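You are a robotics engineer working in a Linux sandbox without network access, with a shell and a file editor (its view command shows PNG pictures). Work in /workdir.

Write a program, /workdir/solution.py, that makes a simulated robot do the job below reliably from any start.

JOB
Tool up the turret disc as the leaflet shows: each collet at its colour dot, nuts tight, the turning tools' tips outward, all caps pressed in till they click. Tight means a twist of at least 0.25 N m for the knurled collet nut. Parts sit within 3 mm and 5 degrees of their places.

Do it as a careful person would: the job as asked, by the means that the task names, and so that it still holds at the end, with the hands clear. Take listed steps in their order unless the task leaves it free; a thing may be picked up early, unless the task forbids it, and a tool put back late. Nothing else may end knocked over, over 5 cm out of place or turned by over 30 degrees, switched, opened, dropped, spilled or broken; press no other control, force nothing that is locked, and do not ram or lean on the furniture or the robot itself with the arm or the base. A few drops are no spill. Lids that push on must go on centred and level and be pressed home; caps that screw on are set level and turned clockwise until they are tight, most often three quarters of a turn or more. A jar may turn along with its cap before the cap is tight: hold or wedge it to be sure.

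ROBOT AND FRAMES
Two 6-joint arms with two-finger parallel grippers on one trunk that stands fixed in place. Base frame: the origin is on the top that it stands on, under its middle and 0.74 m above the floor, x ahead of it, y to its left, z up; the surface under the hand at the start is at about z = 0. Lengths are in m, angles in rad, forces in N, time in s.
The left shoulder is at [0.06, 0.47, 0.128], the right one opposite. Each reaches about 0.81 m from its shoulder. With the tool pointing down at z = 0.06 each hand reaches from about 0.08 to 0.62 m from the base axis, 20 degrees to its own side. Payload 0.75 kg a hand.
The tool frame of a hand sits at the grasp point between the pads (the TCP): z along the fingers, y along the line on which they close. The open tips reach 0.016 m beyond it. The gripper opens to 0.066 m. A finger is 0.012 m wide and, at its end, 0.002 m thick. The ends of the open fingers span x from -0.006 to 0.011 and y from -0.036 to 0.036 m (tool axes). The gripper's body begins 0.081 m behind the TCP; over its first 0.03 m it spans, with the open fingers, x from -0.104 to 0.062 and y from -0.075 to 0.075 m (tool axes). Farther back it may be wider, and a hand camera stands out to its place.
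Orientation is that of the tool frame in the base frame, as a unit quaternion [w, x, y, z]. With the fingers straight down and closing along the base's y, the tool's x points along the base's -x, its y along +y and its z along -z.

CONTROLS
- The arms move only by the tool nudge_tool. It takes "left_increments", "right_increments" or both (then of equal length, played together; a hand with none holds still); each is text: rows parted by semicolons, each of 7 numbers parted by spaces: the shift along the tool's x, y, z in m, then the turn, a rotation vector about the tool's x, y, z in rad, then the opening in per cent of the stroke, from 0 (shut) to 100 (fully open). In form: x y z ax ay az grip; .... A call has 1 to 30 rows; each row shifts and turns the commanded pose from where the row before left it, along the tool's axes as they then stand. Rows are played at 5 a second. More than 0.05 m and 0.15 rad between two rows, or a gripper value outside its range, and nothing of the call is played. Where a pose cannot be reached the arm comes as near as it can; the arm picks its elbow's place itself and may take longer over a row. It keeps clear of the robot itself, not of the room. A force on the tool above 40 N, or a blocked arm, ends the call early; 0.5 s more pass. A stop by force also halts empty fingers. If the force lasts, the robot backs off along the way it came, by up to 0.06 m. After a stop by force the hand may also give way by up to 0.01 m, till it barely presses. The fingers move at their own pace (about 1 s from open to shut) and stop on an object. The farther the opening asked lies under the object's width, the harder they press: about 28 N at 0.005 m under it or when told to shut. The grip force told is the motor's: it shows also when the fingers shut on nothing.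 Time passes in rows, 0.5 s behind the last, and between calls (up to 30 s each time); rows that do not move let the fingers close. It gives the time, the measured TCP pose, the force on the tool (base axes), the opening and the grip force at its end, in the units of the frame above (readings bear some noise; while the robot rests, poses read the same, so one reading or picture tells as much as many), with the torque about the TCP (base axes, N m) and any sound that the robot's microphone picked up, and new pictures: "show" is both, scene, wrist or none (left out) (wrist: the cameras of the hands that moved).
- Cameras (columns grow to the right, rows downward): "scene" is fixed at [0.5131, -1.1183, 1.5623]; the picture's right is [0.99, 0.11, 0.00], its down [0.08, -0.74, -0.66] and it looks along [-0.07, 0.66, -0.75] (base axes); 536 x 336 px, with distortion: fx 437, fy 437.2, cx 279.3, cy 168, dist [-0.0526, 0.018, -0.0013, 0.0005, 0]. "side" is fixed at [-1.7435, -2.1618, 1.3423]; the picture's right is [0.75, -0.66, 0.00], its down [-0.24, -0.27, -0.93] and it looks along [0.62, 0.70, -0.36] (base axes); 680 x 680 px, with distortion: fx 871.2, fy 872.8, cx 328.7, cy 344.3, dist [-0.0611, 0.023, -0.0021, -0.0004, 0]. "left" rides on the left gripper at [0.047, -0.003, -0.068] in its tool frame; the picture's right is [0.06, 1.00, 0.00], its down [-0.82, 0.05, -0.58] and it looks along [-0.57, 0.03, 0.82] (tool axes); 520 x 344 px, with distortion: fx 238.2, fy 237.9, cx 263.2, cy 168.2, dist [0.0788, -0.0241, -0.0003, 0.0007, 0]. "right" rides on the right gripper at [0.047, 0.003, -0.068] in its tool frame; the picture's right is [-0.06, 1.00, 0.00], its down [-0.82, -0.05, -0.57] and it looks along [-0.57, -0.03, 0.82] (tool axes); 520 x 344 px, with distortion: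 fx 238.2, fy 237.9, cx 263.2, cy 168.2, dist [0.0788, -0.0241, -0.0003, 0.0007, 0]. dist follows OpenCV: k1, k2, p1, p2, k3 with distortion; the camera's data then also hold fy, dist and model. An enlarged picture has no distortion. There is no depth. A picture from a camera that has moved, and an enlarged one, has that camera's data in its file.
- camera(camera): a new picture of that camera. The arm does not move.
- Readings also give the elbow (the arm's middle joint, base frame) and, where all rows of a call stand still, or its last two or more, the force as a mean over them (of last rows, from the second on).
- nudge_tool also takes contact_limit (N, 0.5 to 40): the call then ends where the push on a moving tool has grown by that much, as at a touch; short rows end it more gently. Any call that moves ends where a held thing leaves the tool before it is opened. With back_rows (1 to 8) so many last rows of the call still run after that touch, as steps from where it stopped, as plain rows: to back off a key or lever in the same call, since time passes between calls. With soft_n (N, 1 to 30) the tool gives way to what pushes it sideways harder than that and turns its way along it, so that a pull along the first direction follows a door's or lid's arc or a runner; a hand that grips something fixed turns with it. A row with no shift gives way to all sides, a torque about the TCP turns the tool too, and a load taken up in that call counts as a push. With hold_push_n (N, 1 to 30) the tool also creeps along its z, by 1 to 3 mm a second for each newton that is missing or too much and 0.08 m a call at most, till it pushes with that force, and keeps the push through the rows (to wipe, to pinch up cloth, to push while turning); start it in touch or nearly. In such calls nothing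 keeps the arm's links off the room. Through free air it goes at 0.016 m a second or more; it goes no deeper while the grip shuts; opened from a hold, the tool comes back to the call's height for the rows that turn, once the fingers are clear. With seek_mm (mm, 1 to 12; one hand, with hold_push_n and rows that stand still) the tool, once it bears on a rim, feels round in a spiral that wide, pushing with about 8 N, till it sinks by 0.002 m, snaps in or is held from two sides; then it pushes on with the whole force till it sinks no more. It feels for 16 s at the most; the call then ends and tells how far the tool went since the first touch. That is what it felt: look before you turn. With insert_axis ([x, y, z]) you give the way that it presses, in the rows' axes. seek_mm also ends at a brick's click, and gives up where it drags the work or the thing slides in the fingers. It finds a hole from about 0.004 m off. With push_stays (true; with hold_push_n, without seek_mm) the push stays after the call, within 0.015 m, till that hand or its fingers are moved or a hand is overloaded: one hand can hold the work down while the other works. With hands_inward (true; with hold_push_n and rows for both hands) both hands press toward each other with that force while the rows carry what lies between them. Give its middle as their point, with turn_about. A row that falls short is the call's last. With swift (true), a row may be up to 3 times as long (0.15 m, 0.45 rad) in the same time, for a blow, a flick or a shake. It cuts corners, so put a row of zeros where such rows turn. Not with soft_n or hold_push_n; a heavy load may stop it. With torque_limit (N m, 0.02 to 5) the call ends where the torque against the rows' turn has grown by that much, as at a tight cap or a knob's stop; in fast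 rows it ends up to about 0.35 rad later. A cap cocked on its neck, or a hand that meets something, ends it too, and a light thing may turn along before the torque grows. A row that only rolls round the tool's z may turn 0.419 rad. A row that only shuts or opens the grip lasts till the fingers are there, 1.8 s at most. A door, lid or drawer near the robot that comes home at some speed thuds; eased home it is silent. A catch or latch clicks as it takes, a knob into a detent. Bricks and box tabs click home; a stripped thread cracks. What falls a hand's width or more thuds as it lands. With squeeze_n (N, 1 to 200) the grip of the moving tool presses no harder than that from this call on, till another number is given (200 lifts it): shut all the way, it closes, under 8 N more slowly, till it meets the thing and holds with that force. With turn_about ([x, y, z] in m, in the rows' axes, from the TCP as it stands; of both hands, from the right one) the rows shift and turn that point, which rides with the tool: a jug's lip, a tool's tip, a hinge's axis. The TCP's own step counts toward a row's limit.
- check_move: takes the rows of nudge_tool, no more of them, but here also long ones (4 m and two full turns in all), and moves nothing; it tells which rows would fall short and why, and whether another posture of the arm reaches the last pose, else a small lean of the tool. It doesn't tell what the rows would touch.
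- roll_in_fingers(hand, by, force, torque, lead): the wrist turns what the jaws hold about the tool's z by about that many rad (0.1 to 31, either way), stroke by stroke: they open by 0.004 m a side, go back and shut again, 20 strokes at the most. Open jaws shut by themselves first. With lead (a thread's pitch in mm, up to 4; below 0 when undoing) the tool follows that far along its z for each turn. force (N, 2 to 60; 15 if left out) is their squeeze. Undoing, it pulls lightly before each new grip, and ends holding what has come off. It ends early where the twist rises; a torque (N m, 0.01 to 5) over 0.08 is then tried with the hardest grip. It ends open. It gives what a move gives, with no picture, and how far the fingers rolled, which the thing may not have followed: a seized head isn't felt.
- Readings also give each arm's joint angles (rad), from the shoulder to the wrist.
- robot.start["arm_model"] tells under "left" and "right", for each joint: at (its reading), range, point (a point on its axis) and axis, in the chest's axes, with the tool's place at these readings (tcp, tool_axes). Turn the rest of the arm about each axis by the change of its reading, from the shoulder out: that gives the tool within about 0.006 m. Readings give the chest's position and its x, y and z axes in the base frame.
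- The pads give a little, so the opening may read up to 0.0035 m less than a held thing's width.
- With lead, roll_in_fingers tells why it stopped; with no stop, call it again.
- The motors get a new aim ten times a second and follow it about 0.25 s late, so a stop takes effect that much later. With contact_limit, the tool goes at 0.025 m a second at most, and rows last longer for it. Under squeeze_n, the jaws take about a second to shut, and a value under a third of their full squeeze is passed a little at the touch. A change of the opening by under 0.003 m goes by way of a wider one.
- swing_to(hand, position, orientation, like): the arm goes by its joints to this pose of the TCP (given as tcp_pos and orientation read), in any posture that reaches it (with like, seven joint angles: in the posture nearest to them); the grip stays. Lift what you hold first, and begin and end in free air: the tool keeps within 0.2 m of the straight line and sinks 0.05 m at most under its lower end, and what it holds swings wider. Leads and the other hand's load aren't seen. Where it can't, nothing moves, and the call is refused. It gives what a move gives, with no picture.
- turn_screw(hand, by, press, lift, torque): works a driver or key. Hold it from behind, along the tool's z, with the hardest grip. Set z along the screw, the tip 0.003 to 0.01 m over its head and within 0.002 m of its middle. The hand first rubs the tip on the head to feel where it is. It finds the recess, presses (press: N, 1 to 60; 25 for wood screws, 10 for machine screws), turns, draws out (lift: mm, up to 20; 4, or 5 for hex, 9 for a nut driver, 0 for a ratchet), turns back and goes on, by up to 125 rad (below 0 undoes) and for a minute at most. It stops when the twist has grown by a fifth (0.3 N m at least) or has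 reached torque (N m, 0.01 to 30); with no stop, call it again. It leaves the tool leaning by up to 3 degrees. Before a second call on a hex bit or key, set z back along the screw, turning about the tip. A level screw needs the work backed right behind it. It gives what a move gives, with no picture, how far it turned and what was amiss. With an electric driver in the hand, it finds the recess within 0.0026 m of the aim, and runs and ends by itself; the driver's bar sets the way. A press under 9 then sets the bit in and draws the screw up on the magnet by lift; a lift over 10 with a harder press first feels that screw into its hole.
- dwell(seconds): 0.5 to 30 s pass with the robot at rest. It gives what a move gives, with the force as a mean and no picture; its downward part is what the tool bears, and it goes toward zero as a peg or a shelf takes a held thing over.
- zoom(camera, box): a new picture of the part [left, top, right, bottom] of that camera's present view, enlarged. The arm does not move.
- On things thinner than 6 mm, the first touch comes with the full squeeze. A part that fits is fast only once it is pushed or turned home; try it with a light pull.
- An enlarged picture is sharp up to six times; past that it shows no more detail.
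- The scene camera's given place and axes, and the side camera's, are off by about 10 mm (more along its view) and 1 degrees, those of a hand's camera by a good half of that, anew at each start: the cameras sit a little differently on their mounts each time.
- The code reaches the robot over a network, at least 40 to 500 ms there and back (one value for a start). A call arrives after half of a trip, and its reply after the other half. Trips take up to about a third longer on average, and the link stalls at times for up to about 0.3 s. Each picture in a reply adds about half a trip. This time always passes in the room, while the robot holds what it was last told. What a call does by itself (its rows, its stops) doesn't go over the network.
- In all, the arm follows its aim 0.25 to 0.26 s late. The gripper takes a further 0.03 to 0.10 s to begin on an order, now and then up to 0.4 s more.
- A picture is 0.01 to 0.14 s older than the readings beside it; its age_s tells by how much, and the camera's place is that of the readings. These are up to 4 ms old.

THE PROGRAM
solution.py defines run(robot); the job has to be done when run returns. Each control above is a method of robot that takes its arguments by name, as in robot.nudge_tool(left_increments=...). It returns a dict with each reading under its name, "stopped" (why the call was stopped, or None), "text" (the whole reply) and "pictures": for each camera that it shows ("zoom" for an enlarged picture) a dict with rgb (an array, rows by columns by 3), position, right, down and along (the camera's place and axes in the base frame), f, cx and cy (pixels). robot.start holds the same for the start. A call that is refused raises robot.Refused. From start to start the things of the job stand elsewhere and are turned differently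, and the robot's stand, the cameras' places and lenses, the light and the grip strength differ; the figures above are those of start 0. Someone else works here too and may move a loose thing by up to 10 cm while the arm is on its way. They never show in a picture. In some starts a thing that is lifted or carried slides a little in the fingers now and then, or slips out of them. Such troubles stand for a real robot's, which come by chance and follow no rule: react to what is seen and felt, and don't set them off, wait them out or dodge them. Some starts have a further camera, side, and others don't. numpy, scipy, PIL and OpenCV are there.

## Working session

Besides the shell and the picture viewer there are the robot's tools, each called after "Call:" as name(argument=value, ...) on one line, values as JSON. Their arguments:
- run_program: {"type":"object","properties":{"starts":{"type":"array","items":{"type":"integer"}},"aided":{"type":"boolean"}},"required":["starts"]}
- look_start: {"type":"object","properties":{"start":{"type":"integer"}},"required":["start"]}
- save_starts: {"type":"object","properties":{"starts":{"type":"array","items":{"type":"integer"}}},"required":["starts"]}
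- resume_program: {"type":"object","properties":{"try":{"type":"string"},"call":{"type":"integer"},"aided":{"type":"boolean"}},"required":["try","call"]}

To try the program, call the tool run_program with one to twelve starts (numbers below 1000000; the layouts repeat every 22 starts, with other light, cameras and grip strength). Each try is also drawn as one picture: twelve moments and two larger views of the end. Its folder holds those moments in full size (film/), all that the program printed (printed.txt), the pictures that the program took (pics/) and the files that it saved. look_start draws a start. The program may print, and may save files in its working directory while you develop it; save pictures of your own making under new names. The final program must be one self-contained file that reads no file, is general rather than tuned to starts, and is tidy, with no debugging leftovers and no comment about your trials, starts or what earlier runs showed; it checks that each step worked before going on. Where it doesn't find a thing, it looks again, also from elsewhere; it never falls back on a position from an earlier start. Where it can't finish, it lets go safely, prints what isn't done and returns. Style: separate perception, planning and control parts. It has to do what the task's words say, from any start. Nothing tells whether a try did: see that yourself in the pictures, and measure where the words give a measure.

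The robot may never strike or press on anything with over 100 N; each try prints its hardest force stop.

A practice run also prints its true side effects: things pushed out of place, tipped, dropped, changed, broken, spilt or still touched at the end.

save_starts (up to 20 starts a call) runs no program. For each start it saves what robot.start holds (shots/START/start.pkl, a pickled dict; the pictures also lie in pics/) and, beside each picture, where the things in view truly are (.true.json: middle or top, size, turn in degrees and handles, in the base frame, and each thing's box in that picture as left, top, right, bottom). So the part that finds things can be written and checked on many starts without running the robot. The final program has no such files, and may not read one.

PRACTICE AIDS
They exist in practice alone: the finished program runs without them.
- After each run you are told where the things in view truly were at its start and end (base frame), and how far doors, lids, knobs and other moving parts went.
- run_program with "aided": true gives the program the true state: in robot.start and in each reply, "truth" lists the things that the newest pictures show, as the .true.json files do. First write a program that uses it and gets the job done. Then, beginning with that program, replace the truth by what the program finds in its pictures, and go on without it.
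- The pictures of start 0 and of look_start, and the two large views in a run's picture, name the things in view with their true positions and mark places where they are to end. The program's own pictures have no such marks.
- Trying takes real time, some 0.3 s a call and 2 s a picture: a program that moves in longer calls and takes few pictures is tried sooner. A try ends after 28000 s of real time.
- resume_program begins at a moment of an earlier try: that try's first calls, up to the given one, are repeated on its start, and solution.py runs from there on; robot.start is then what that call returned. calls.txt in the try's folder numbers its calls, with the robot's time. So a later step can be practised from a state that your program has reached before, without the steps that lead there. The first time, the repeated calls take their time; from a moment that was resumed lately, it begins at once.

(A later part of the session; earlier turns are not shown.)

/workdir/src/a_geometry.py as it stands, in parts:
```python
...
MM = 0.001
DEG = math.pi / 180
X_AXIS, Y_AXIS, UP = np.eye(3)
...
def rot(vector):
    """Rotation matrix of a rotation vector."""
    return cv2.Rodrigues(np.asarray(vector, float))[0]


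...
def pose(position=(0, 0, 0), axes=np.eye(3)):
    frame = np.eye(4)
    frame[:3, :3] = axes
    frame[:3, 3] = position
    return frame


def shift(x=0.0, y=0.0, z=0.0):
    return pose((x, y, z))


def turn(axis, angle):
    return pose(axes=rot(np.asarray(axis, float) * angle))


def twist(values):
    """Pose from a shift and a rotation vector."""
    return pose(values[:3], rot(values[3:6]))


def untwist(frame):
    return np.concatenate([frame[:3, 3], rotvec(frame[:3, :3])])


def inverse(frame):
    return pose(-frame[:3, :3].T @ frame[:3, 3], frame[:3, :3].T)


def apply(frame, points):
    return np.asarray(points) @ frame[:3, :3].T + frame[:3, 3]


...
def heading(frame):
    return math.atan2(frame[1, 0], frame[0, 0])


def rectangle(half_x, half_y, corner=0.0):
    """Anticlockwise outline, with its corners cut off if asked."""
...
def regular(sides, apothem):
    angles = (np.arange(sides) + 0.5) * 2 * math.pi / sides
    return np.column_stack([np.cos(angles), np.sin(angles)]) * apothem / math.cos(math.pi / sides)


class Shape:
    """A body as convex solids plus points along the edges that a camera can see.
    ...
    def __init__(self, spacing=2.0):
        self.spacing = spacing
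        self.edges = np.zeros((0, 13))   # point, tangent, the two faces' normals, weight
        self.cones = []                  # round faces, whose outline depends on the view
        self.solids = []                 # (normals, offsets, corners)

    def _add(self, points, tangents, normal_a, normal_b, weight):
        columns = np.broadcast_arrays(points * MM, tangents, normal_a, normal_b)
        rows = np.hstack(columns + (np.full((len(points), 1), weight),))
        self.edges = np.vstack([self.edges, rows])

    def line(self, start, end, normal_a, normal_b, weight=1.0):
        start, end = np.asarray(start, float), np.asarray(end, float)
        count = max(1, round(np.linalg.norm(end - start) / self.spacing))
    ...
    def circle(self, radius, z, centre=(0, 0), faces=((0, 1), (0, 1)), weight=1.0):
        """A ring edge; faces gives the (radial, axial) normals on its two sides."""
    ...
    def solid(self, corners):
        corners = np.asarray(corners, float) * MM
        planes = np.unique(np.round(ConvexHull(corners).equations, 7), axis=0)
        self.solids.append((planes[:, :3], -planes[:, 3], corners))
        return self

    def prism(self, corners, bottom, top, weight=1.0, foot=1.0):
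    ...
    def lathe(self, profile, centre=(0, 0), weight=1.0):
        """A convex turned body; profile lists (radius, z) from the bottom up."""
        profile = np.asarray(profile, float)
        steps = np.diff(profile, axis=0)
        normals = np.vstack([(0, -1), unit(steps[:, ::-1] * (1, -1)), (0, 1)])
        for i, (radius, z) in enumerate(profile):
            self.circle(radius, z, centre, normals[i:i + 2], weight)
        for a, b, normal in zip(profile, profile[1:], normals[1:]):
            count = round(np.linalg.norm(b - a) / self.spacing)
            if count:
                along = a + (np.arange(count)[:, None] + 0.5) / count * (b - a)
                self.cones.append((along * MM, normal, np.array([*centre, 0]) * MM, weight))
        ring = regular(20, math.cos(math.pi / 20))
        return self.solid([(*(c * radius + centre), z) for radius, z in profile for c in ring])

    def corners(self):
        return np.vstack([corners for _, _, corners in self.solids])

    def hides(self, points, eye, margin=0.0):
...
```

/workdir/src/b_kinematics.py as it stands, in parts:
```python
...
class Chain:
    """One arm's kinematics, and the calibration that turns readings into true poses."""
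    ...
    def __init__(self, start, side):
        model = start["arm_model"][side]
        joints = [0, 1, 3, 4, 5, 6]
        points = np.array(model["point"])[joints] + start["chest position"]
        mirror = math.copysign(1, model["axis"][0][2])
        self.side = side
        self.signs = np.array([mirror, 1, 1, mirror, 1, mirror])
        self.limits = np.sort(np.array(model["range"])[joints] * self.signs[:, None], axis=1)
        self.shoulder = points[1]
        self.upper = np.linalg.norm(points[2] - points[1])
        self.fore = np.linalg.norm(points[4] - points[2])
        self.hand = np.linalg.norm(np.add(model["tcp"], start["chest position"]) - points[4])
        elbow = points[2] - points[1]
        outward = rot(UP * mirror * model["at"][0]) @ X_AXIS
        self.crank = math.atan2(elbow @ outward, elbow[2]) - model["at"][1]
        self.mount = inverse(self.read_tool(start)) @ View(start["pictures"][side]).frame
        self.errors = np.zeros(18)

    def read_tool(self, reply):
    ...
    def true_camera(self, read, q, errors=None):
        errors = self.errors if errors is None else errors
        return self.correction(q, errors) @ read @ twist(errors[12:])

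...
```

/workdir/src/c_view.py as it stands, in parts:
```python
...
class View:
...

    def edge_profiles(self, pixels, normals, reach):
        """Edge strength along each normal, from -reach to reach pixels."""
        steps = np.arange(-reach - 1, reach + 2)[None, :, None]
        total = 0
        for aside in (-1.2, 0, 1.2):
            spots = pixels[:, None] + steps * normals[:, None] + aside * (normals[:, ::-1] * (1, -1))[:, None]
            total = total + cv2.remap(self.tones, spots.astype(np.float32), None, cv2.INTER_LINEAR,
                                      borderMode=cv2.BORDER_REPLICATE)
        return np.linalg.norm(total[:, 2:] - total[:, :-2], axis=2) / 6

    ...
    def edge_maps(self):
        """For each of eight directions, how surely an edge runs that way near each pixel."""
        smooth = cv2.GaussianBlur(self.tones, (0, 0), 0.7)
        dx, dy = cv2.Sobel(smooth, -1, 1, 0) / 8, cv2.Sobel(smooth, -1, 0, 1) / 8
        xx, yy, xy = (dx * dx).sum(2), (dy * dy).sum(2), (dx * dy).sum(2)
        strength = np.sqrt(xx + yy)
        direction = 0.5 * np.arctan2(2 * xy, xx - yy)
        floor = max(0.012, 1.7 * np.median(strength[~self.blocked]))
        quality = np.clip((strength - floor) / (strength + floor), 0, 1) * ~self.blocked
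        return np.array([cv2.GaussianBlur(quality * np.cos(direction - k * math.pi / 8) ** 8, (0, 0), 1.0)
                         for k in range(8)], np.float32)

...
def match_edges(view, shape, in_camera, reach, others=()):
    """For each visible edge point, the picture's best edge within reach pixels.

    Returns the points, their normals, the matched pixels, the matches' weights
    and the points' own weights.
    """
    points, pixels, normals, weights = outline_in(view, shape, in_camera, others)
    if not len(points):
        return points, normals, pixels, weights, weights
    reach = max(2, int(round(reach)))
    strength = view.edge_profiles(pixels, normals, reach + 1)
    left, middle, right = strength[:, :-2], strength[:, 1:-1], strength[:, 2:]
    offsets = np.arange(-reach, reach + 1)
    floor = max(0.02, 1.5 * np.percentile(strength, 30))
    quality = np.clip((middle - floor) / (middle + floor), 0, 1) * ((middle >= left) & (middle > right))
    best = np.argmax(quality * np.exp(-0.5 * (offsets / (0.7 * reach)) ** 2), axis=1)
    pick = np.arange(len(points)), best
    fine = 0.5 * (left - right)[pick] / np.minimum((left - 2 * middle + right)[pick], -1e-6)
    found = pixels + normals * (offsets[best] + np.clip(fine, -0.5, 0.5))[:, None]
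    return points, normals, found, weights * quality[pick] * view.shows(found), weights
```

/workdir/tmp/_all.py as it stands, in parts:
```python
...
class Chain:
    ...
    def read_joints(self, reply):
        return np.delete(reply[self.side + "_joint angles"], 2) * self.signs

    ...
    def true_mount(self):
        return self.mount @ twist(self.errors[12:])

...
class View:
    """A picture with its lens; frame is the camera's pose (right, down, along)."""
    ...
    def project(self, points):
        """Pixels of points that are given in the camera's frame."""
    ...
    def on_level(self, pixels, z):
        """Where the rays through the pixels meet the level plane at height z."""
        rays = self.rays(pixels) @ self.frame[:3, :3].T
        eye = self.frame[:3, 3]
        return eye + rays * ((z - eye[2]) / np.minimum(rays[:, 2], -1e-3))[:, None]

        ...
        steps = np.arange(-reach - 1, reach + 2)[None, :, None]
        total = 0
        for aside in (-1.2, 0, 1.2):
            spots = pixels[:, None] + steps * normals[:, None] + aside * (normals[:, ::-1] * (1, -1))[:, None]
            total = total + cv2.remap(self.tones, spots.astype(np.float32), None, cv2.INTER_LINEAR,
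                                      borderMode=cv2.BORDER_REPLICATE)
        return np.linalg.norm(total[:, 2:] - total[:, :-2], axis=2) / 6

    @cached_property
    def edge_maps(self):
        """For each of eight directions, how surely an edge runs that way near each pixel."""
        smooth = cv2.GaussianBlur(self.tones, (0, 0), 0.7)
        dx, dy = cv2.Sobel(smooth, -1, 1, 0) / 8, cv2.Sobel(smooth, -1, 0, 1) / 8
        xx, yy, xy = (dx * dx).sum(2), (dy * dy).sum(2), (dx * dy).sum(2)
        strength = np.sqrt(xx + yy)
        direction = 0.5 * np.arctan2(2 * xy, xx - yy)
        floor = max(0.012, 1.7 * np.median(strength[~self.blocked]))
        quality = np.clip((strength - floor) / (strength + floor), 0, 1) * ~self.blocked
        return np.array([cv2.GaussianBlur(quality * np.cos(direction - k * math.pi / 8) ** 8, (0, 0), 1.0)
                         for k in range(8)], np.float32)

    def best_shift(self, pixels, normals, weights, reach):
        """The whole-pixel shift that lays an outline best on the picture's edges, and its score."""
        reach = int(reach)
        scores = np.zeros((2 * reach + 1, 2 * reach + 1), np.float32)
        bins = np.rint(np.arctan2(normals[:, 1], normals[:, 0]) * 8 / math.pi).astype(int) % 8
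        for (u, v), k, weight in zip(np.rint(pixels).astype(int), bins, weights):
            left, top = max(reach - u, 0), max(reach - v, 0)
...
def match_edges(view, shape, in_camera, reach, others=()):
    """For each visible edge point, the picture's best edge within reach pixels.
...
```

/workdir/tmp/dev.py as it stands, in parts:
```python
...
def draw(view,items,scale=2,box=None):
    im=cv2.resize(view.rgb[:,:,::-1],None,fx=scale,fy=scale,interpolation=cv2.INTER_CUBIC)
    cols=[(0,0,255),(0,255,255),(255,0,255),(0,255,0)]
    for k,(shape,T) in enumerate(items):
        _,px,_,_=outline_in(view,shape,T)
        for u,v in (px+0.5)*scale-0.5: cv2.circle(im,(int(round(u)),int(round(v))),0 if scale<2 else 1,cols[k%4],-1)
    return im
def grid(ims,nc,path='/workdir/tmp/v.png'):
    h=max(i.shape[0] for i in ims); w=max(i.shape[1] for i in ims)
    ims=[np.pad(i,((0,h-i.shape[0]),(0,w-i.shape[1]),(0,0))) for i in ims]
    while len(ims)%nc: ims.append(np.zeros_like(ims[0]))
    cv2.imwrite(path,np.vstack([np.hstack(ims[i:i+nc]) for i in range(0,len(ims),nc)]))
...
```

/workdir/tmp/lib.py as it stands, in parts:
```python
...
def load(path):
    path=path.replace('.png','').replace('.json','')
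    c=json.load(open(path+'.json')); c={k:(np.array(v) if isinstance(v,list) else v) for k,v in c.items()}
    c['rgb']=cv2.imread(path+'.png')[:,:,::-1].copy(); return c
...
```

View /workdir/tmp/v.png

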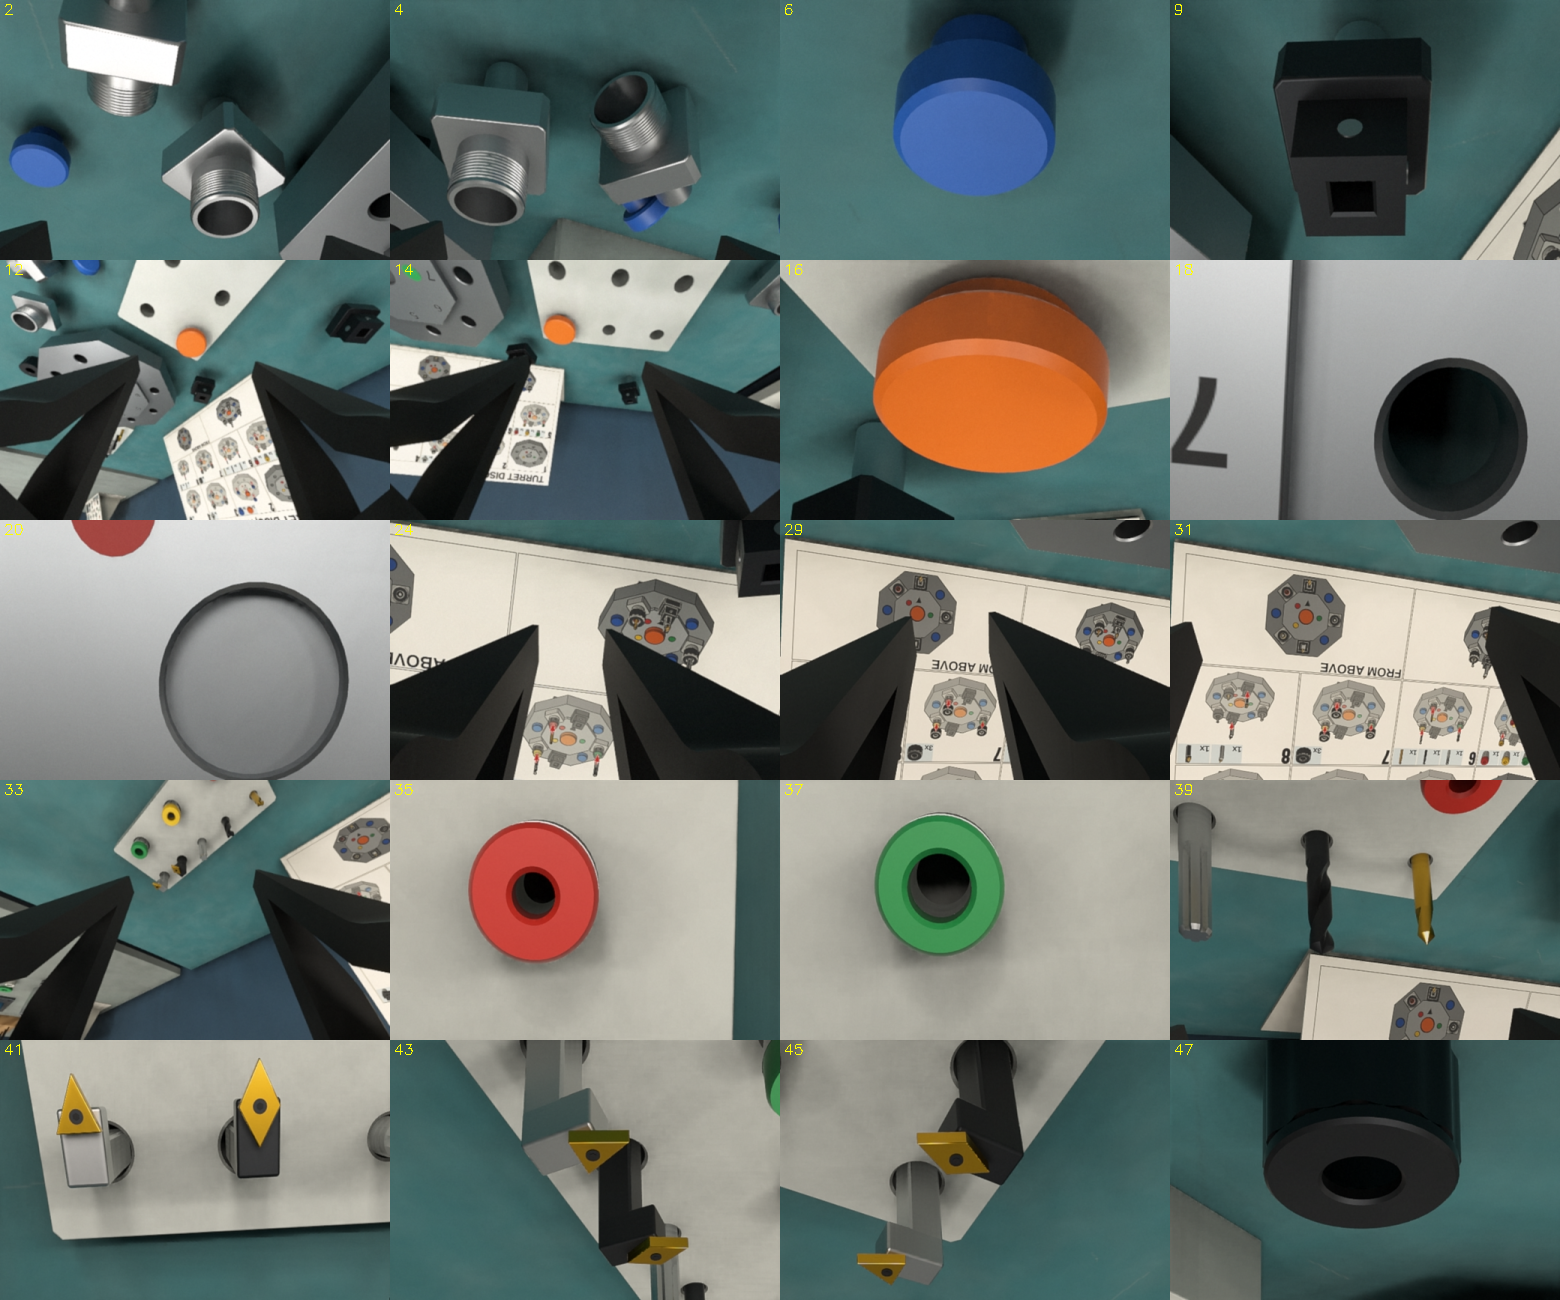

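```bash
cd /workdir && python - <<'E'
import re
s=open('src/a_geometry.py').read()
s=s.replace('''        self.solids = []                 # (normals, offsets, corners)
''','''        self.solids = []                 # (normals, offsets, corners)
        self.colours = []                # one for each solid
        self.colour = "steel"

    def in_colour(self, colour):
        """Set the colour of the solids that are added next."""
        self.colour = colour
        return self
''')
s=s.replace('''        self.solids.append((planes[:, :3], -planes[:, 3], corners))
''','''        self.solids.append((planes[:, :3], -planes[:, 3], corners))
        self.colours.append(self.colour)
''')
s=s.replace('''    def corners(self):
        return np.vstack([corners for _, _, corners in self.solids])
''','''    @cached_property
    def corners(self):
        return np.vstack([corners for _, _, corners in self.solids])

    @cached_property
    def middle(self):
        return (self.corners.min(axis=0) + self.corners.max(axis=0)) / 2

    @cached_property
    def radius(self):
        return np.linalg.norm(self.corners - self.middle, axis=1).max()
''')
s=s.replace('''        ring = regular(20, math.cos(math.pi / 20))
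''','''        ring = regular(16, 0.99)
''')
open('src/a_geometry.py','w').write(s)
E
cat > src/d_catalogue.py <<'E'
# =============================================================================
# The job's things (sizes in millimetres, each part from its foot up)
# =============================================================================

STATION_RADIUS = 101.7
HUB_HEIGHT = 8.5
DOT_RADIUS = 46.0
COLLET_STATIONS = {"red": 2, "yellow": 4, "green": 7}


def station(number):
    """A station's place on the disc's face, with x pointing outward."""
    return turn(UP, (number - 1) * 45 * DEG) @ shift(STATION_RADIUS * MM)


def dot(colour):
    return turn(UP, (COLLET_STATIONS[colour] - 1) * 45 * DEG) @ shift(DOT_RADIUS * MM, 0, HUB_HEIGHT * MM)


def disc_shape():
    shape = Shape(4.0).in_colour("grey").prism(regular(8, 133.2), -40, 0, foot=0)
    shape.prism(regular(8, 78), 0, HUB_HEIGHT, foot=0).circle(21, HUB_HEIGHT)
    shape.spacing = 2.5
    for number in range(1, 9):
        shape.circle(10.2, 0, station(number)[:2, 3] / MM)
    for colour in COLLET_STATIONS:
        shape.circle(8.6, HUB_HEIGHT, dot(colour)[:2, 3] / MM, weight=2)
    return shape


def plate_shape():
    shape = Shape(4.0).in_colour("white").prism(rectangle(78.6, 118.9), -36.5, 0, foot=0.3)
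    for x in (-42.1, 42.1):
        for y in (-82.2, 0, 82.2):
            shape.circle(10.5, 0, (x, y))
    return shape


def rack_shape():
    return Shape(3.0).in_colour("white").prism(rectangle(60.1, 117.9), -29, 0, foot=0.3)


def cap_shape(colour, stem, neck, head, top, bevel):
    shape = Shape(2.0).in_colour(colour).lathe([(stem, 0), (stem, neck)])
    return shape.lathe([(head, neck), (head, top - bevel), (head - bevel, top)])


def holder_shape(colour):
    shape = Shape(2.5).in_colour(colour).lathe([(9, 0), (9, 32)], weight=0.5)
    return shape.prism(rectangle(23, 23, 2.8), 32, 50)


def collet_shape(colour, mouth):
    shape = Shape(1.5).lathe([(9.8, 0), (12.4, 23.8)], weight=0.5)
    return shape.in_colour(colour).lathe([(12.4, 23.8), (12.4, 34), (11.4, 35)]).circle(mouth, 35)


def drill_shape(colour, radius, length, point):
    shape = Shape(2.0).in_colour(colour).lathe([(radius, 0), (radius, length - point)])
    return shape.solid([(x, y, length - point) for x, y in regular(8, radius * 0.9)] + [(0, 0, length)])


def turning_tool_shape(colour, insert):
    shape = Shape(1.5).in_colour(colour).prism(rectangle(5.9, 5.9), 0, 54)
    shape.prism(rectangle(9.8, 5.9) + (3.9, 0), 54, 65.5)
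    return shape.in_colour("gold").prism(insert, 65.5, 70)


SHAPES = {
    "disc": disc_shape(), "plate": plate_shape(), "rack": rack_shape(),
}
E
cat > src/e_fitting.py <<'E'
class Fit:
    """A pose found from pictures: how well the edges bear it out, and how well it is pinned down."""

    def __init__(self, frame, support, seen, information):
        self.frame = frame
        self.support = support           # share of the visible edges that were found
        self.seen = seen                 # how many edge points were in view
        self.information = information   # on a twist in the body's own frame


def fit_pose(shape, frame, views, reaches, spread, axes=np.eye(3), others=(), prior=None):
    """Refine a pose so that the shape's edges lie on those of the pictures.

    reaches gives each round's search distance in metres. spread is how far the pose may
    be from the prior, as three shifts of its middle and three turns along the given axes.
    """
    prior = frame if prior is None else prior
    hinge = pose(shape.middle, prior[:3, :3].T @ axes)
    back = inverse(hinge)
    to_hinge = np.block([[back[:3, :3], np.cross(back[:3, 3], back[:3, :3], axis=0)],
                         [np.zeros((3, 3)), back[:3, :3]]])
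    stiffness = to_hinge.T @ np.diag(1 / np.square(spread)) @ to_hinge
    sights = [(view, inverse(view.frame)) for view in views]
    for reach in reaches:
        matches, seen = [], 0.0
        for view, into in sights:
            local = into @ frame
            pixels = max(2.0, reach * view.focal[0] / max(apply(local, shape.middle)[2], 0.03))
            *match, weights = match_edges(view, shape, local, pixels, [(s, into @ f) for s, f in others])
            matches.append((view, into, pixels, *match))
            seen += weights.sum()
        for _ in range(2):
            information, pull, found = np.zeros((6, 6)), np.zeros(6), 0.0
            for view, into, pixels, points, normals, targets, weights in matches:
                local = into @ frame
                spots = apply(local, points)
                misses = ((view.project(spots) - targets) * normals).sum(1)
                slopes = np.column_stack([normals, -(normals * spots[:, :2]).sum(1) / spots[:, 2]])
                slopes = (slopes * view.focal[0] / spots[:, 2:]) @ local[:3, :3]
                slopes = np.hstack([slopes, np.cross(points, slopes)])
                trust = weights / (1 + (misses / (0.45 * pixels)) ** 2) ** 2
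                noise = max(1.5, 0.6 * pixels) ** 2
                information += slopes.T @ (slopes * trust[:, None]) / noise
                pull += slopes.T @ (trust * misses) / noise
                found += trust.sum()
            pull += stiffness @ untwist(inverse(prior) @ frame)
            frame = frame @ twist(-np.linalg.solve(information + stiffness, pull))
    return Fit(frame, found / max(seen, 1e-6), seen, information)
E
cat > src/f_calibration.py <<'E'
# =============================================================================
# Perception: calibration of the arms and cameras on the fixed things
# =============================================================================

class Calibration:
    """Finds both arms' errors together with the places of the level things that they saw."""

    VIEW_NOISE = np.array([0.3 * MM] * 3 + [0.1 * DEG] * 3)

    def __init__(self, chains):
        self.chains = chains
        self.sightings = []

    def add(self, view, thing, fit):
        seen = inverse(view.frame) @ fit.frame
        carry = adjoint(inverse(seen))
        cover = np.linalg.inv(fit.information + 1e-3 * np.eye(6)) + carry @ np.diag(self.VIEW_NOISE ** 2) @ carry.T
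        self.sightings.append((view, thing, inverse(seen), np.linalg.cholesky(np.linalg.inv(cover)).T))

    def solve(self):
        things = list(dict.fromkeys(thing for _, thing, _, _ in self.sightings))
        size = len(Chain.ERROR_SPREAD)
        arm_slots = {chain: np.arange(size) + size * i for i, chain in enumerate(self.chains)}
        thing_slots = {thing: np.arange(4) + 2 * size + 4 * i for i, thing in enumerate(things)}
        values = np.concatenate([chain.errors for chain in self.chains]
                                + [[*thing.frame[:3, 3], heading(thing.frame)] for thing in things])
        means, spreads = values.copy(), np.ones(len(values))
        for slots in arm_slots.values():
            means[slots], spreads[slots] = 0, Chain.ERROR_SPREAD
        for thing, slots in thing_slots.items():
            means[slots[2]], spreads[slots[2]] = thing.kind.level, 0.3 * MM

        def misfit(sighting, camera, place):
            _, _, back, root = sighting
            return root @ untwist(back @ inverse(camera) @ pose(place[:3], rot(UP * place[3])))

        for _ in range(3):
            normal, pull = np.diag(1 / spreads ** 2), (values - means) / spreads ** 2
            for sighting in self.sightings:
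                view, thing = sighting[:2]
                errors, place = values[arm_slots[view.chain]], values[thing_slots[thing]]
                camera = view.chain.true_camera(view.read_frame, view.joints, errors)
                miss = misfit(sighting, camera, place)
                moved = [misfit(sighting, view.chain.true_camera(view.read_frame, view.joints, errors + step), place)
                         for step in np.eye(size) * 1e-6]
                moved += [misfit(sighting, camera, place + step) for step in np.eye(4) * 1e-6]
                slopes = (np.array(moved) - miss) / 1e-6
                trust = 1 / (1 + miss @ miss / 30) if view.chain.calibrated else 1.0
                slots = np.concatenate([arm_slots[view.chain], thing_slots[thing]])
                normal[np.ix_(slots, slots)] += trust * slopes @ slopes.T
                pull[slots] += trust * slopes @ miss
            values = values - np.linalg.solve(normal, pull)
            for view, *_ in self.sightings:
                view.chain.calibrated = True
        for chain, slots in arm_slots.items():
            chain.errors = values[slots]
        for thing, slots in thing_slots.items():
            thing.frame = pose(values[slots[:3]], rot(UP * values[slots[3]]))
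E
python - <<'E'
s=open('/workdir/src/a_geometry.py').read()
s=s.replace('''def apply(frame, points):''','''def adjoint(frame):
    """Takes a small twist given in the frame to the same motion given in its parent."""
    axes = frame[:3, :3]
    return np.block([[axes, np.cross(frame[:3, 3], axes, axisb=0, axisc=0)], [np.zeros((3, 3)), axes]])


def apply(frame, points):''')
open('/workdir/src/a_geometry.py','w').write(s)
s=open('/workdir/src/e_fitting.py').read()
s=s.replace('''    hinge = pose(shape.middle, prior[:3, :3].T @ axes)
    back = inverse(hinge)
    to_hinge = np.block([[back[:3, :3], np.cross(back[:3, 3], back[:3, :3], axis=0)],
                         [np.zeros((3, 3)), back[:3, :3]]])
''','''    to_hinge = adjoint(inverse(pose(shape.middle, prior[:3, :3].T @ axes)))
''')
open('/workdir/src/e_fitting.py','w').write(s)
s=open('/workdir/src/b_kinematics.py').read()
s=s.replace('''        self.errors = np.zeros(18)
''','''        self.errors = np.zeros(len(self.ERROR_SPREAD))
        self.calibrated = False
''')
open('/workdir/src/b_kinematics.py','w').write(s)
E
cat > tmp/t1.py <<'E'
exec(open('/workdir/tmp/dev.py').read())
out=[]
for st in range(110,130):
    D=pickle.load(open(glob.glob('runs/01?_start%d/survey.pkl'%st)[0],'rb'))
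    for side in('left','right'):
        I=np.array([d['cam']['rgb'] for d in D['data'] if d['side']==side])
        hsv=cv2.cvtColor(I.reshape(-1,520,3),cv2.COLOR_RGB2HSV).reshape(-1,3); px=I.reshape(-1,3)
        t=(hsv[:,0]>78)&(hsv[:,0]<100)&(hsv[:,1]>60)&(hsv[:,2]>50)
        w=(hsv[:,1]<50)&(hsv[:,2]>150)
        o=(hsv[:,0]>6)&(hsv[:,0]<16)&(hsv[:,1]>170)&(hsv[:,2]>170)
        b=(hsv[:,0]>105)&(hsv[:,0]<125)&(hsv[:,1]>130)&(hsv[:,2]>130)
        print(st,side[0],'table',np.median(px[t],0),'%.2f'%t.mean(),'white',np.median(px[w],0),'orange',np.median(px[o],0),'blue',np.median(px[b],0) if b.any() else '')
E
python tmp/t1.py 2>&1 | awk 'NR%2==1 || NR<12'
```

```text
110 l table [ 64. 105. 105.] 0.32 white [177. 186. 179.] orange [201. 103.  41.] blue [ 61. 101. 173.]
110 r table [ 69. 111. 108.] 0.35 white [188. 192. 178.] orange [221. 116.  41.] blue [ 65. 108. 170.]
111 l table [ 60. 101. 104.] 0.30 white [182. 192. 188.] orange [203. 106.  47.] blue [ 79.  112.  173.5]
111 r table [ 66. 113. 119.] 0.34 white [195. 209. 210.] orange [230. 122.  47.] blue [ 63. 112. 196.]
112 l table [ 66. 119. 130.] 0.32 white [186. 214. 219.] orange [208. 120.  52.] blue [ 58. 106. 192.]
112 r table [ 76. 123. 128.] 0.36 white [206. 213. 207.] orange [239. 130.  53.] blue [ 64. 110. 178.]
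113 l table [ 82. 125. 120.] 0.31 white [217. 217. 198.] orange [240. 120.  47.] blue [ 71. 117. 188.]
113 r table [ 66. 102. 101.] 0.32 white [188. 183. 172.] orange [215. 109.  39.] blue [ 57.   98.  164.5]
114 l table [55. 92. 96.] 0.29 white [166. 174. 170.] orange [184.  96.  39.] blue [ 68. 101. 164.]
114 r table [ 61. 102. 107.] 0.34 white [179. 189. 186.] orange [205. 108.  41.] blue [ 65.  104.  172.5]
115 l table [ 67. 109. 113.] 0.30 white [187. 195. 190.] orange [205. 106.  43.] blue [ 75. 108. 180.]
116 l table [ 76. 120. 123.] 0.30 white [201. 205. 197.] orange [231. 121.  49.] blue [ 89. 129. 207.]
117 l table [ 72. 122. 120.] 0.33 white [191. 207. 194.] orange [215. 119.  43.] blue [ 68. 116. 188.]
118 l table [ 75. 133. 149.] 0.32 white [206. 232. 244.] orange [234. 135.  56.] blue [ 55. 107. 200.]
119 l table [58. 93. 98.] 0.31 white [168. 173. 171.] orange [189.  94.  34.] blue [ 62.  97. 167.]
120 l table [ 63. 101. 107.] 0.31 white [177. 182. 182.] orange [195.  98.  38.] blue [ 62.  98. 169.]
121 l table [62. 94. 91.] 0.30 white [181. 178. 163.] orange [206. 101.  40.] blue [ 74. 103. 157.]
122 l table [61. 93. 94.] 0.31 white [179. 174. 168.] orange [189.  89.  32.] blue [ 62.  90. 146.]
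123 l table [ 70. 112. 115.] 0.30 white [196. 202. 195.] orange [226. 117.  49.] blue [ 83. 118. 187.]
124 l table [ 86. 129. 125.] 0.31 white [220. 214. 200.] orange [252. 132.  54.] blue [ 78. 120. 195.]
125 l table [ 77. 121. 120.] 0.29 white [209. 212. 200.] orange [242. 128.  51.] blue [ 76. 120. 190.]
126 l table [ 71. 122. 130.] 0.30 white [191. 205. 203.] orange [221. 120.  48.] blue [ 77. 128. 213.]
127 l table [ 70. 112. 109.] 0.33 white [192. 196. 183.] orange [213. 112.  41.] blue [ 66. 109. 175.]
128 l table [ 71. 110. 110.] 0.30 white [194. 197. 187.] orange [218. 110.  44.] blue [ 71. 112. 181.]
129 l table [62. 99. 98.] 0.29 white [187. 188. 175.] orange [208. 104.  43.] blue [ 69.  98. 154.]
```

```bash
cd /workdir && cat > tmp/sv.py <<'E'
exec(open('/workdir/tmp/dev.py').read())
class K: pass
class Th:
    def __init__(s,name,frame,level): s.kind=K(); s.kind.level=level; s.kind.shape=SHAPES[name]; s.frame=frame; s.name=name
def load(st):
    D=pickle.load(open(glob.glob('/workdir/runs/01?_start%d/survey.pkl'%st)[0],'rb'))
    C={s:Chain(D['start'],s) for s in('left','right')}; V=[]
    for side in C:
        dd=[d for d in D['data'] if d['side']==side]
        fm=cv2.dilate((np.max([cv2.GaussianBlur(d['cam']['rgb'].max(2),(5,5),0) for d in dd],0)<70).astype(np.uint8),np.ones((5,5)))>0
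        for d in dd:
            v=View(d['cam']); v.chain=C[side]; v.read_frame=v.frame.copy(); v.joints=C[side].read_joints(d['r']); v.blocked=fm; v.reply=d['r']; V.append(v)
    return C,V,D['start']
def blobs(view):
    hsv=cv2.cvtColor(view.rgb,cv2.COLOR_RGB2HSV); h,s,v=[hsv[...,i].astype(int) for i in range(3)]
    M=[((h<7)|(h>172))&(s>110)&(v>70),(h>17)&(h<33)&(s>120)&(v>70),(h>56)&(h<78)&(s>100)&(v>50)]
    out=[]
    for m in M:
        n,_,st,ce=cv2.connectedComponentsWithStats(m.astype(np.uint8))
        ok=[i for i in range(1,n) if 12<st[i,4]<1500]
        out.append(view.on_level(ce[ok],0.067) if ok else np.zeros((0,3)))
    return out
import itertools
def disc_in(view):
    pat=np.array([dot(c)[:3,3] for c in COLLET_STATIONS]); best=None
    for tri in itertools.product(*blobs(view)):
        a=(pat[:,0]+1j*pat[:,1]); b=np.array([p[0]+1j*p[1] for p in tri]); k=np.vdot(a-a.mean(),b-b.mean())/np.vdot(a-a.mean(),a-a.mean())
        if abs(abs(k)-1)>0.25 or np.abs(k*(a-a.mean())-(b-b.mean())).max()>0.008: continue
        c=b.mean()-k*a.mean(); eye=view.frame[:3,3]; p=eye+(np.array([c.real,c.imag,0.067])-eye)/abs(k)-UP*0.0085
        f=fit_pose(SHAPES['disc'],pose(p,rot(UP*np.angle(k))),[view],[0.012,0.008,0.006,0.004,0.002],[0.02]*3+[0.05]*3)
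        if best is None or f.support>best.support: best=f
    return best
def calibrate(C,V):
    cal=Calibration(list(C.values())); disc=None; used=set()
    for i,v in enumerate(V):
        f=disc_in(v)
        if f and f.support>0.4:
            disc=disc or Th('disc',f.frame,0.0587); cal.add(v,disc,f); used.add(i)
    n0=''.join(V[i].chain.side[0] for i in used)
    cal.solve()
    for v in V: v.frame=v.chain.true_camera(v.read_frame,v.joints)
    for i,v in enumerate(V):
        if i in used: continue
        f=fit_pose(SHAPES['disc'],disc.frame,[v],[0.012,0.008,0.006,0.004,0.002],[0.01]*3+[0.03]*3)
        if f.support>0.4 and f.seen>100: cal.add(v,disc,f); used.add(i)
    cal.solve()
    for v in V: v.frame=v.chain.true_camera(v.read_frame,v.joints)
    return cal,disc,n0,len(used)
if __name__=='__main__':
  res={}
  for st in range(110,130):
    t=time.time(); C,V,_=load(st); cal,disc,n0,n=calibrate(C,V)
    miss=[np.linalg.norm(r@untwist(b@inverse(v.frame)@th.frame)) for v,th,b,r in cal.sightings]
    print(st,n0,n,disc.frame[:3,3]*1000,'%.1f'%(heading(disc.frame)/DEG),'miss %.1f %.1f'%(np.median(miss),max(miss)),'q1 %.1f %.1f'%(C['left'].errors[0]/DEG,C['right'].errors[0]/DEG),'%.1fs'%(time.time()-t))
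    res[st]=(disc.frame,{s:C[s].errors for s in C})
  pickle.dump(res,open('tmp/cal0.pkl','wb'))
E
python tmp/sv.py
```

```text
110 lllllrrrr 12 [375.92   99.547  58.715] -179.9 miss 0.9 1.3 q1 0.7 0.1 0.6s
111 lrrr 10 [268.042  49.83   58.695] -179.6 miss 0.8 1.1 q1 0.6 0.7 0.6sTraceback (most recent call last):
  File "/workdir/tmp/sv.py", line 52, in <module>
    t=time.time(); C,V,_=load(st); cal,disc,n0,n=calibrate(C,V)
                                                 ~~~~~~~~~^^^^^
  File "/workdir/tmp/sv.py", line 44, in calibrate
    f=fit_pose(SHAPES['disc'],disc.frame,[v],[0.012,0.008,0.006,0.004,0.002],[0.01]*3+[0.03]*3)
                              ^^^^^^^^^^
AttributeError: 'NoneType' object has no attribute 'frame'
```

```bash
cd /workdir && cat > tmp/t2.py <<'E'
exec(open('/workdir/tmp/sv.py').read().split("if __name__")[0])
ims=[]
for st,I in((112,(0,5,6)),(111,(0,5,6))):
  C,V,_=load(st)
  for i in I:
    v=V[i]; f=disc_in(v); print([len(b) for b in blobs(v)],f and (f.support,f.seen))
    ims.append(draw(v,[(SHAPES['disc'],inverse(v.frame)@f.frame)] if f else [],1))
grid(ims,3)
E
python tmp/t2.py
```

```text
[2, 2, 2] (np.float64(0.33788109197993765), np.float64(522.0))
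[2, 1, 1] (np.float64(0.2896536002526111), np.float64(681.0))
[8, 2, 2] (np.float64(0.3360259731359162), np.float64(596.0))
[2, 3, 2] (np.float64(0.44721629755026326), np.float64(595.0))
[1, 2, 2] None
[22, 3, 2] (np.float64(0.39230274761206324), np.float64(661.0))
```

View /workdir/tmp/v.png

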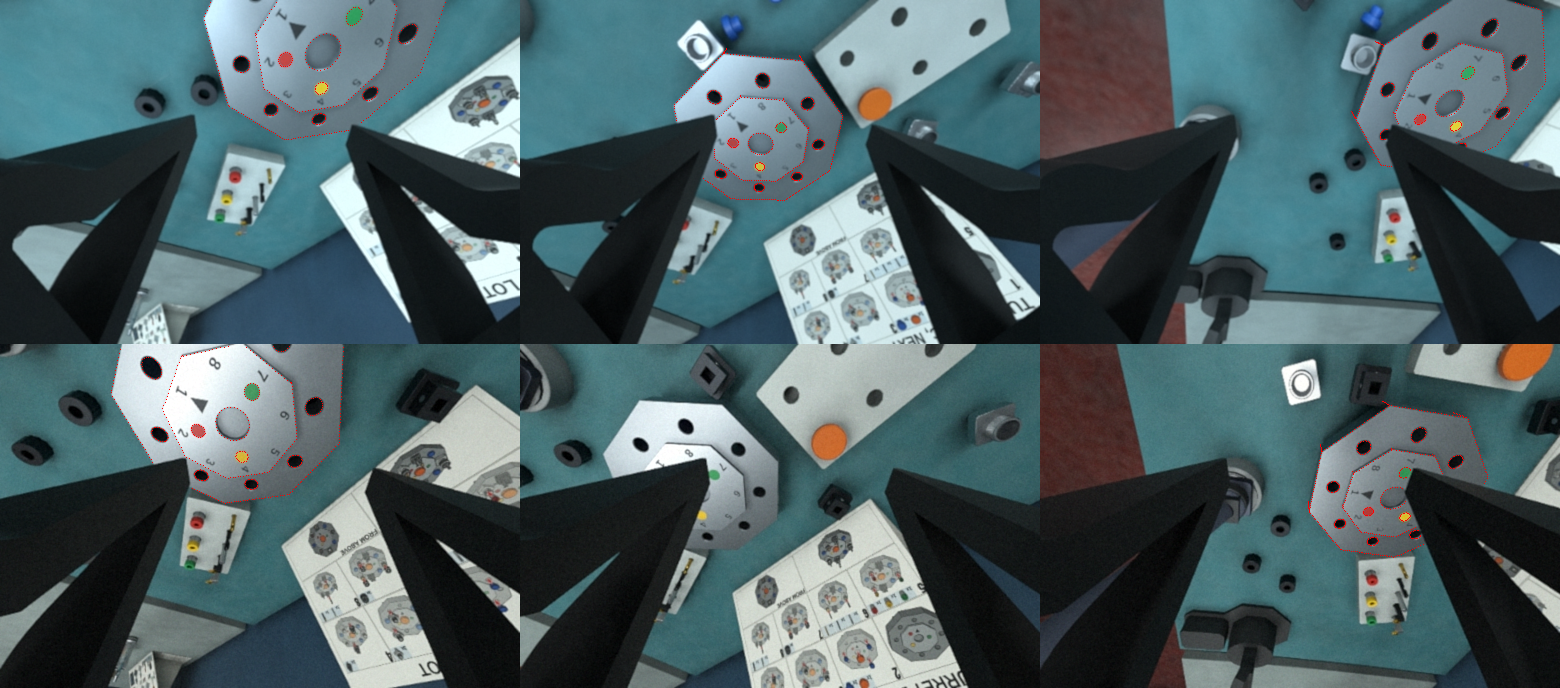

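```bash
cd /workdir && python - <<'E'
s=open('/workdir/src/c_view.py').read()
s=s.replace('''    floor = max(0.02, 1.5 * np.percentile(strength, 30))
    quality = np.clip((middle - floor) / (middle + floor), 0, 1) * ((middle >= left) & (middle > right))
''','''    quality = np.clip((middle - view.grain) / (middle + view.grain), 0, 1) * ((middle >= left) & (middle > right))
''')
s=s.replace('''    def edge_profiles(self''','''    @cached_property
    def grain(self):
        """The edge strength that plain surfaces show."""
        steps = np.linalg.norm(self.tones[::3, 2:] - self.tones[::3, :-2], axis=2)[~self.blocked[::3, 1:-1]] / 2
        return max(0.008, 1.3 * np.median(steps))

    def edge_profiles(self''')
s=s.replace('''        floor = max(0.012, 1.7 * np.median(strength[~self.blocked]))
''','''        floor = 1.3 * self.grain
''')
open('/workdir/src/c_view.py','w').write(s)
E
python tmp/t2.py; python tmp/sv.py
```

```text
[2, 2, 2] (np.float64(0.6602674943100256), np.float64(522.0))
[2, 1, 1] (np.float64(0.5848971597497861), np.float64(681.0))
[8, 2, 2] (np.float64(0.6116644001890322), np.float64(596.0))
[2, 3, 2] (np.float64(0.6762636059128561), np.float64(595.0))
[1, 2, 2] None
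[22, 3, 2] (np.float64(0.6166476986017251), np.float64(661.0))
110 lllllrrrr 12 [375.875  99.657  58.715] -179.8 miss 1.0 1.5 q1 0.7 0.2 0.6s
111 lllrrr 12 [267.734  49.509  58.697] -179.6 miss 0.8 1.2 q1 0.6 0.8 0.6s
112 lllllrr 12 [365.191 154.89   58.699] -179.6 miss 1.7 1.9 q1 -0.9 1.8 0.6s
113 llllrrr 14 [374.59   54.908  58.689] -179.2 miss 0.9 2.3 q1 0.1 0.8 0.6s
114 lrrl 12 [317.489 103.479  58.706] -179.6 miss 1.3 2.4 q1 -0.1 2.1 0.5s
115 llllrrr 14 [370.696  47.148  58.697] 179.6 miss 1.0 2.1 q1 -0.1 0.3 0.6s
116 llllrrrr 13 [371.491   1.484  58.689] -179.8 miss 0.9 1.5 q1 -0.2 0.3 0.6s
117 lllllrr 12 [369.052 150.646  58.705] -179.5 miss 0.9 1.6 q1 1.0 1.9 0.6s
118 lllllr 12 [374.667 149.082  58.706] 179.5 miss 1.3 2.2 q1 -1.4 0.3 0.6s
119 lllllrr 12 [365.45  149.997  58.707] 179.7 miss 1.2 3.1 q1 -1.4 -0.7 0.6s
120 lllllrrr 12 [365.799 151.97   58.694] -179.6 miss 1.6 3.0 q1 0.6 -0.0 0.6s
121 lllrr 12 [319.086  96.311  58.717] 179.4 miss 1.2 2.6 q1 0.6 -0.4 0.5s
122 lllllrr 12 [374.018 149.272  58.714] 179.8 miss 1.1 1.8 q1 0.3 -0.7 0.6s
123 lllrrr 13 [320.086  52.727  58.705] -179.5 miss 1.7 3.0 q1 0.4 0.0 0.6s
124 lllllrrr 14 [373.027 100.08   58.699] 179.8 miss 1.1 2.7 q1 -0.7 -1.5 0.6s
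125 llllrrr 13 [371.201  52.949  58.682] -179.7 miss 1.2 2.4 q1 -0.0 0.8 0.6s
126 lllrrrr 14 [373.901  -7.955  58.694] 179.2 miss 1.1 1.7 q1 -0.7 0.6 0.6s
127 lllllrr 12 [368.258 146.786  58.699] 180.0 miss 1.4 1.8 q1 2.2 0.5 0.6s
128 lllllrrr 14 [369.183 102.616  58.703] 179.9 miss 1.5 2.5 q1 -0.7 -1.5 0.6s
129 rrl 13 [264.994 101.961  58.698] 179.9 miss 1.1 1.7 q1 -0.7 -1.3 0.5s
```

```bash
cd /workdir && cat > tmp/t3.py <<'E'
exec(open('/workdir/tmp/sv.py').read().split("if __name__")[0])
R=pickle.load(open('tmp/cal0.pkl','rb')); ims=[]; rows=[]
for st in range(110,130):
  C,V,_=load(st)
  for s in C:
    c=C[s]; c.errors=R[st][1][s]; VV=[v for v in V if v.chain is c]; v=VV[0]
    im=np.median([x.rgb for x in VV],0).astype(np.uint8); M=inverse(c.true_mount())
    g=np.percentile([cv2.GaussianBlur(x.rgb.max(2),(3,3),0) for x in VV],70,axis=0); m=g<65
    row=[]
    for sg in(-1,1):
        p=v.project(apply(M,np.array([[8.7,sg*33,17.4],[0.8,sg*33,15],[22.6,sg*37,-40]])*MM))
        u0,v0=p[0].astype(int); sub=cv2.resize(g[v0-20:v0+20,u0-20:u0+20].astype(np.float32),None,fx=4,fy=4)<65
        ys,xs=np.nonzero(sub); k=np.argmin(ys+sg*xs*0.7); row+=list((np.array([xs[k],ys[k]])+.5)/4-.5+[u0-20,v0-20]-p[0])
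    rows.append(row+list(c.errors[12:15]*1000)+list(c.errors[15:]/DEG)+list(c.errors[:6]/DEG))
    if st<113:
        b=cv2.resize(im[:,:,::-1],None,fx=1,fy=1); b=np.clip(b.astype(int)*2,0,255).astype(np.uint8)
        for sg in(-1,1):
            for p in v.project(apply(M,np.array([[8.7,sg*33,17.4],[0.8,sg*33,15],[22.6,sg*37,-40],[-12,sg*33,-50],[23.4,sg*53,-39.6]])*MM)): cv2.circle(b,tuple(int(round(x)) for x in p),1,(0,0,255),-1)
        ims.append(b)
rows=np.array(rows); np.set_printoptions(precision=2)
print(rows[::2].mean(0)); print(rows[1::2].mean(0)); print(rows[::2].std(0)); print(rows[1::2].std(0))
grid(ims,3)
E
python tmp/t3.py
```

```text
[-0.15  2.75  3.48  3.03  1.68  1.55 -1.98  0.11 -0.09 -0.15 -0.02 -0.03  0.12  0.11 -0.06 -0.2 ]
[-3.15  6.63  2.67  6.03  0.32 -0.2   0.24 -0.01  0.04  0.05  0.21  0.17  0.07 -0.44 -0.32  0.24]
[3.61 4.71 4.51 4.64 4.2  2.95 6.51 0.28 0.34 0.32 0.85 0.2  0.22 2.45 0.93 1.88]
[4.42 4.6  4.51 4.31 2.34 2.78 6.31 0.25 0.27 0.33 1.02 0.18 0.29 2.53 1.23 2.51]
```

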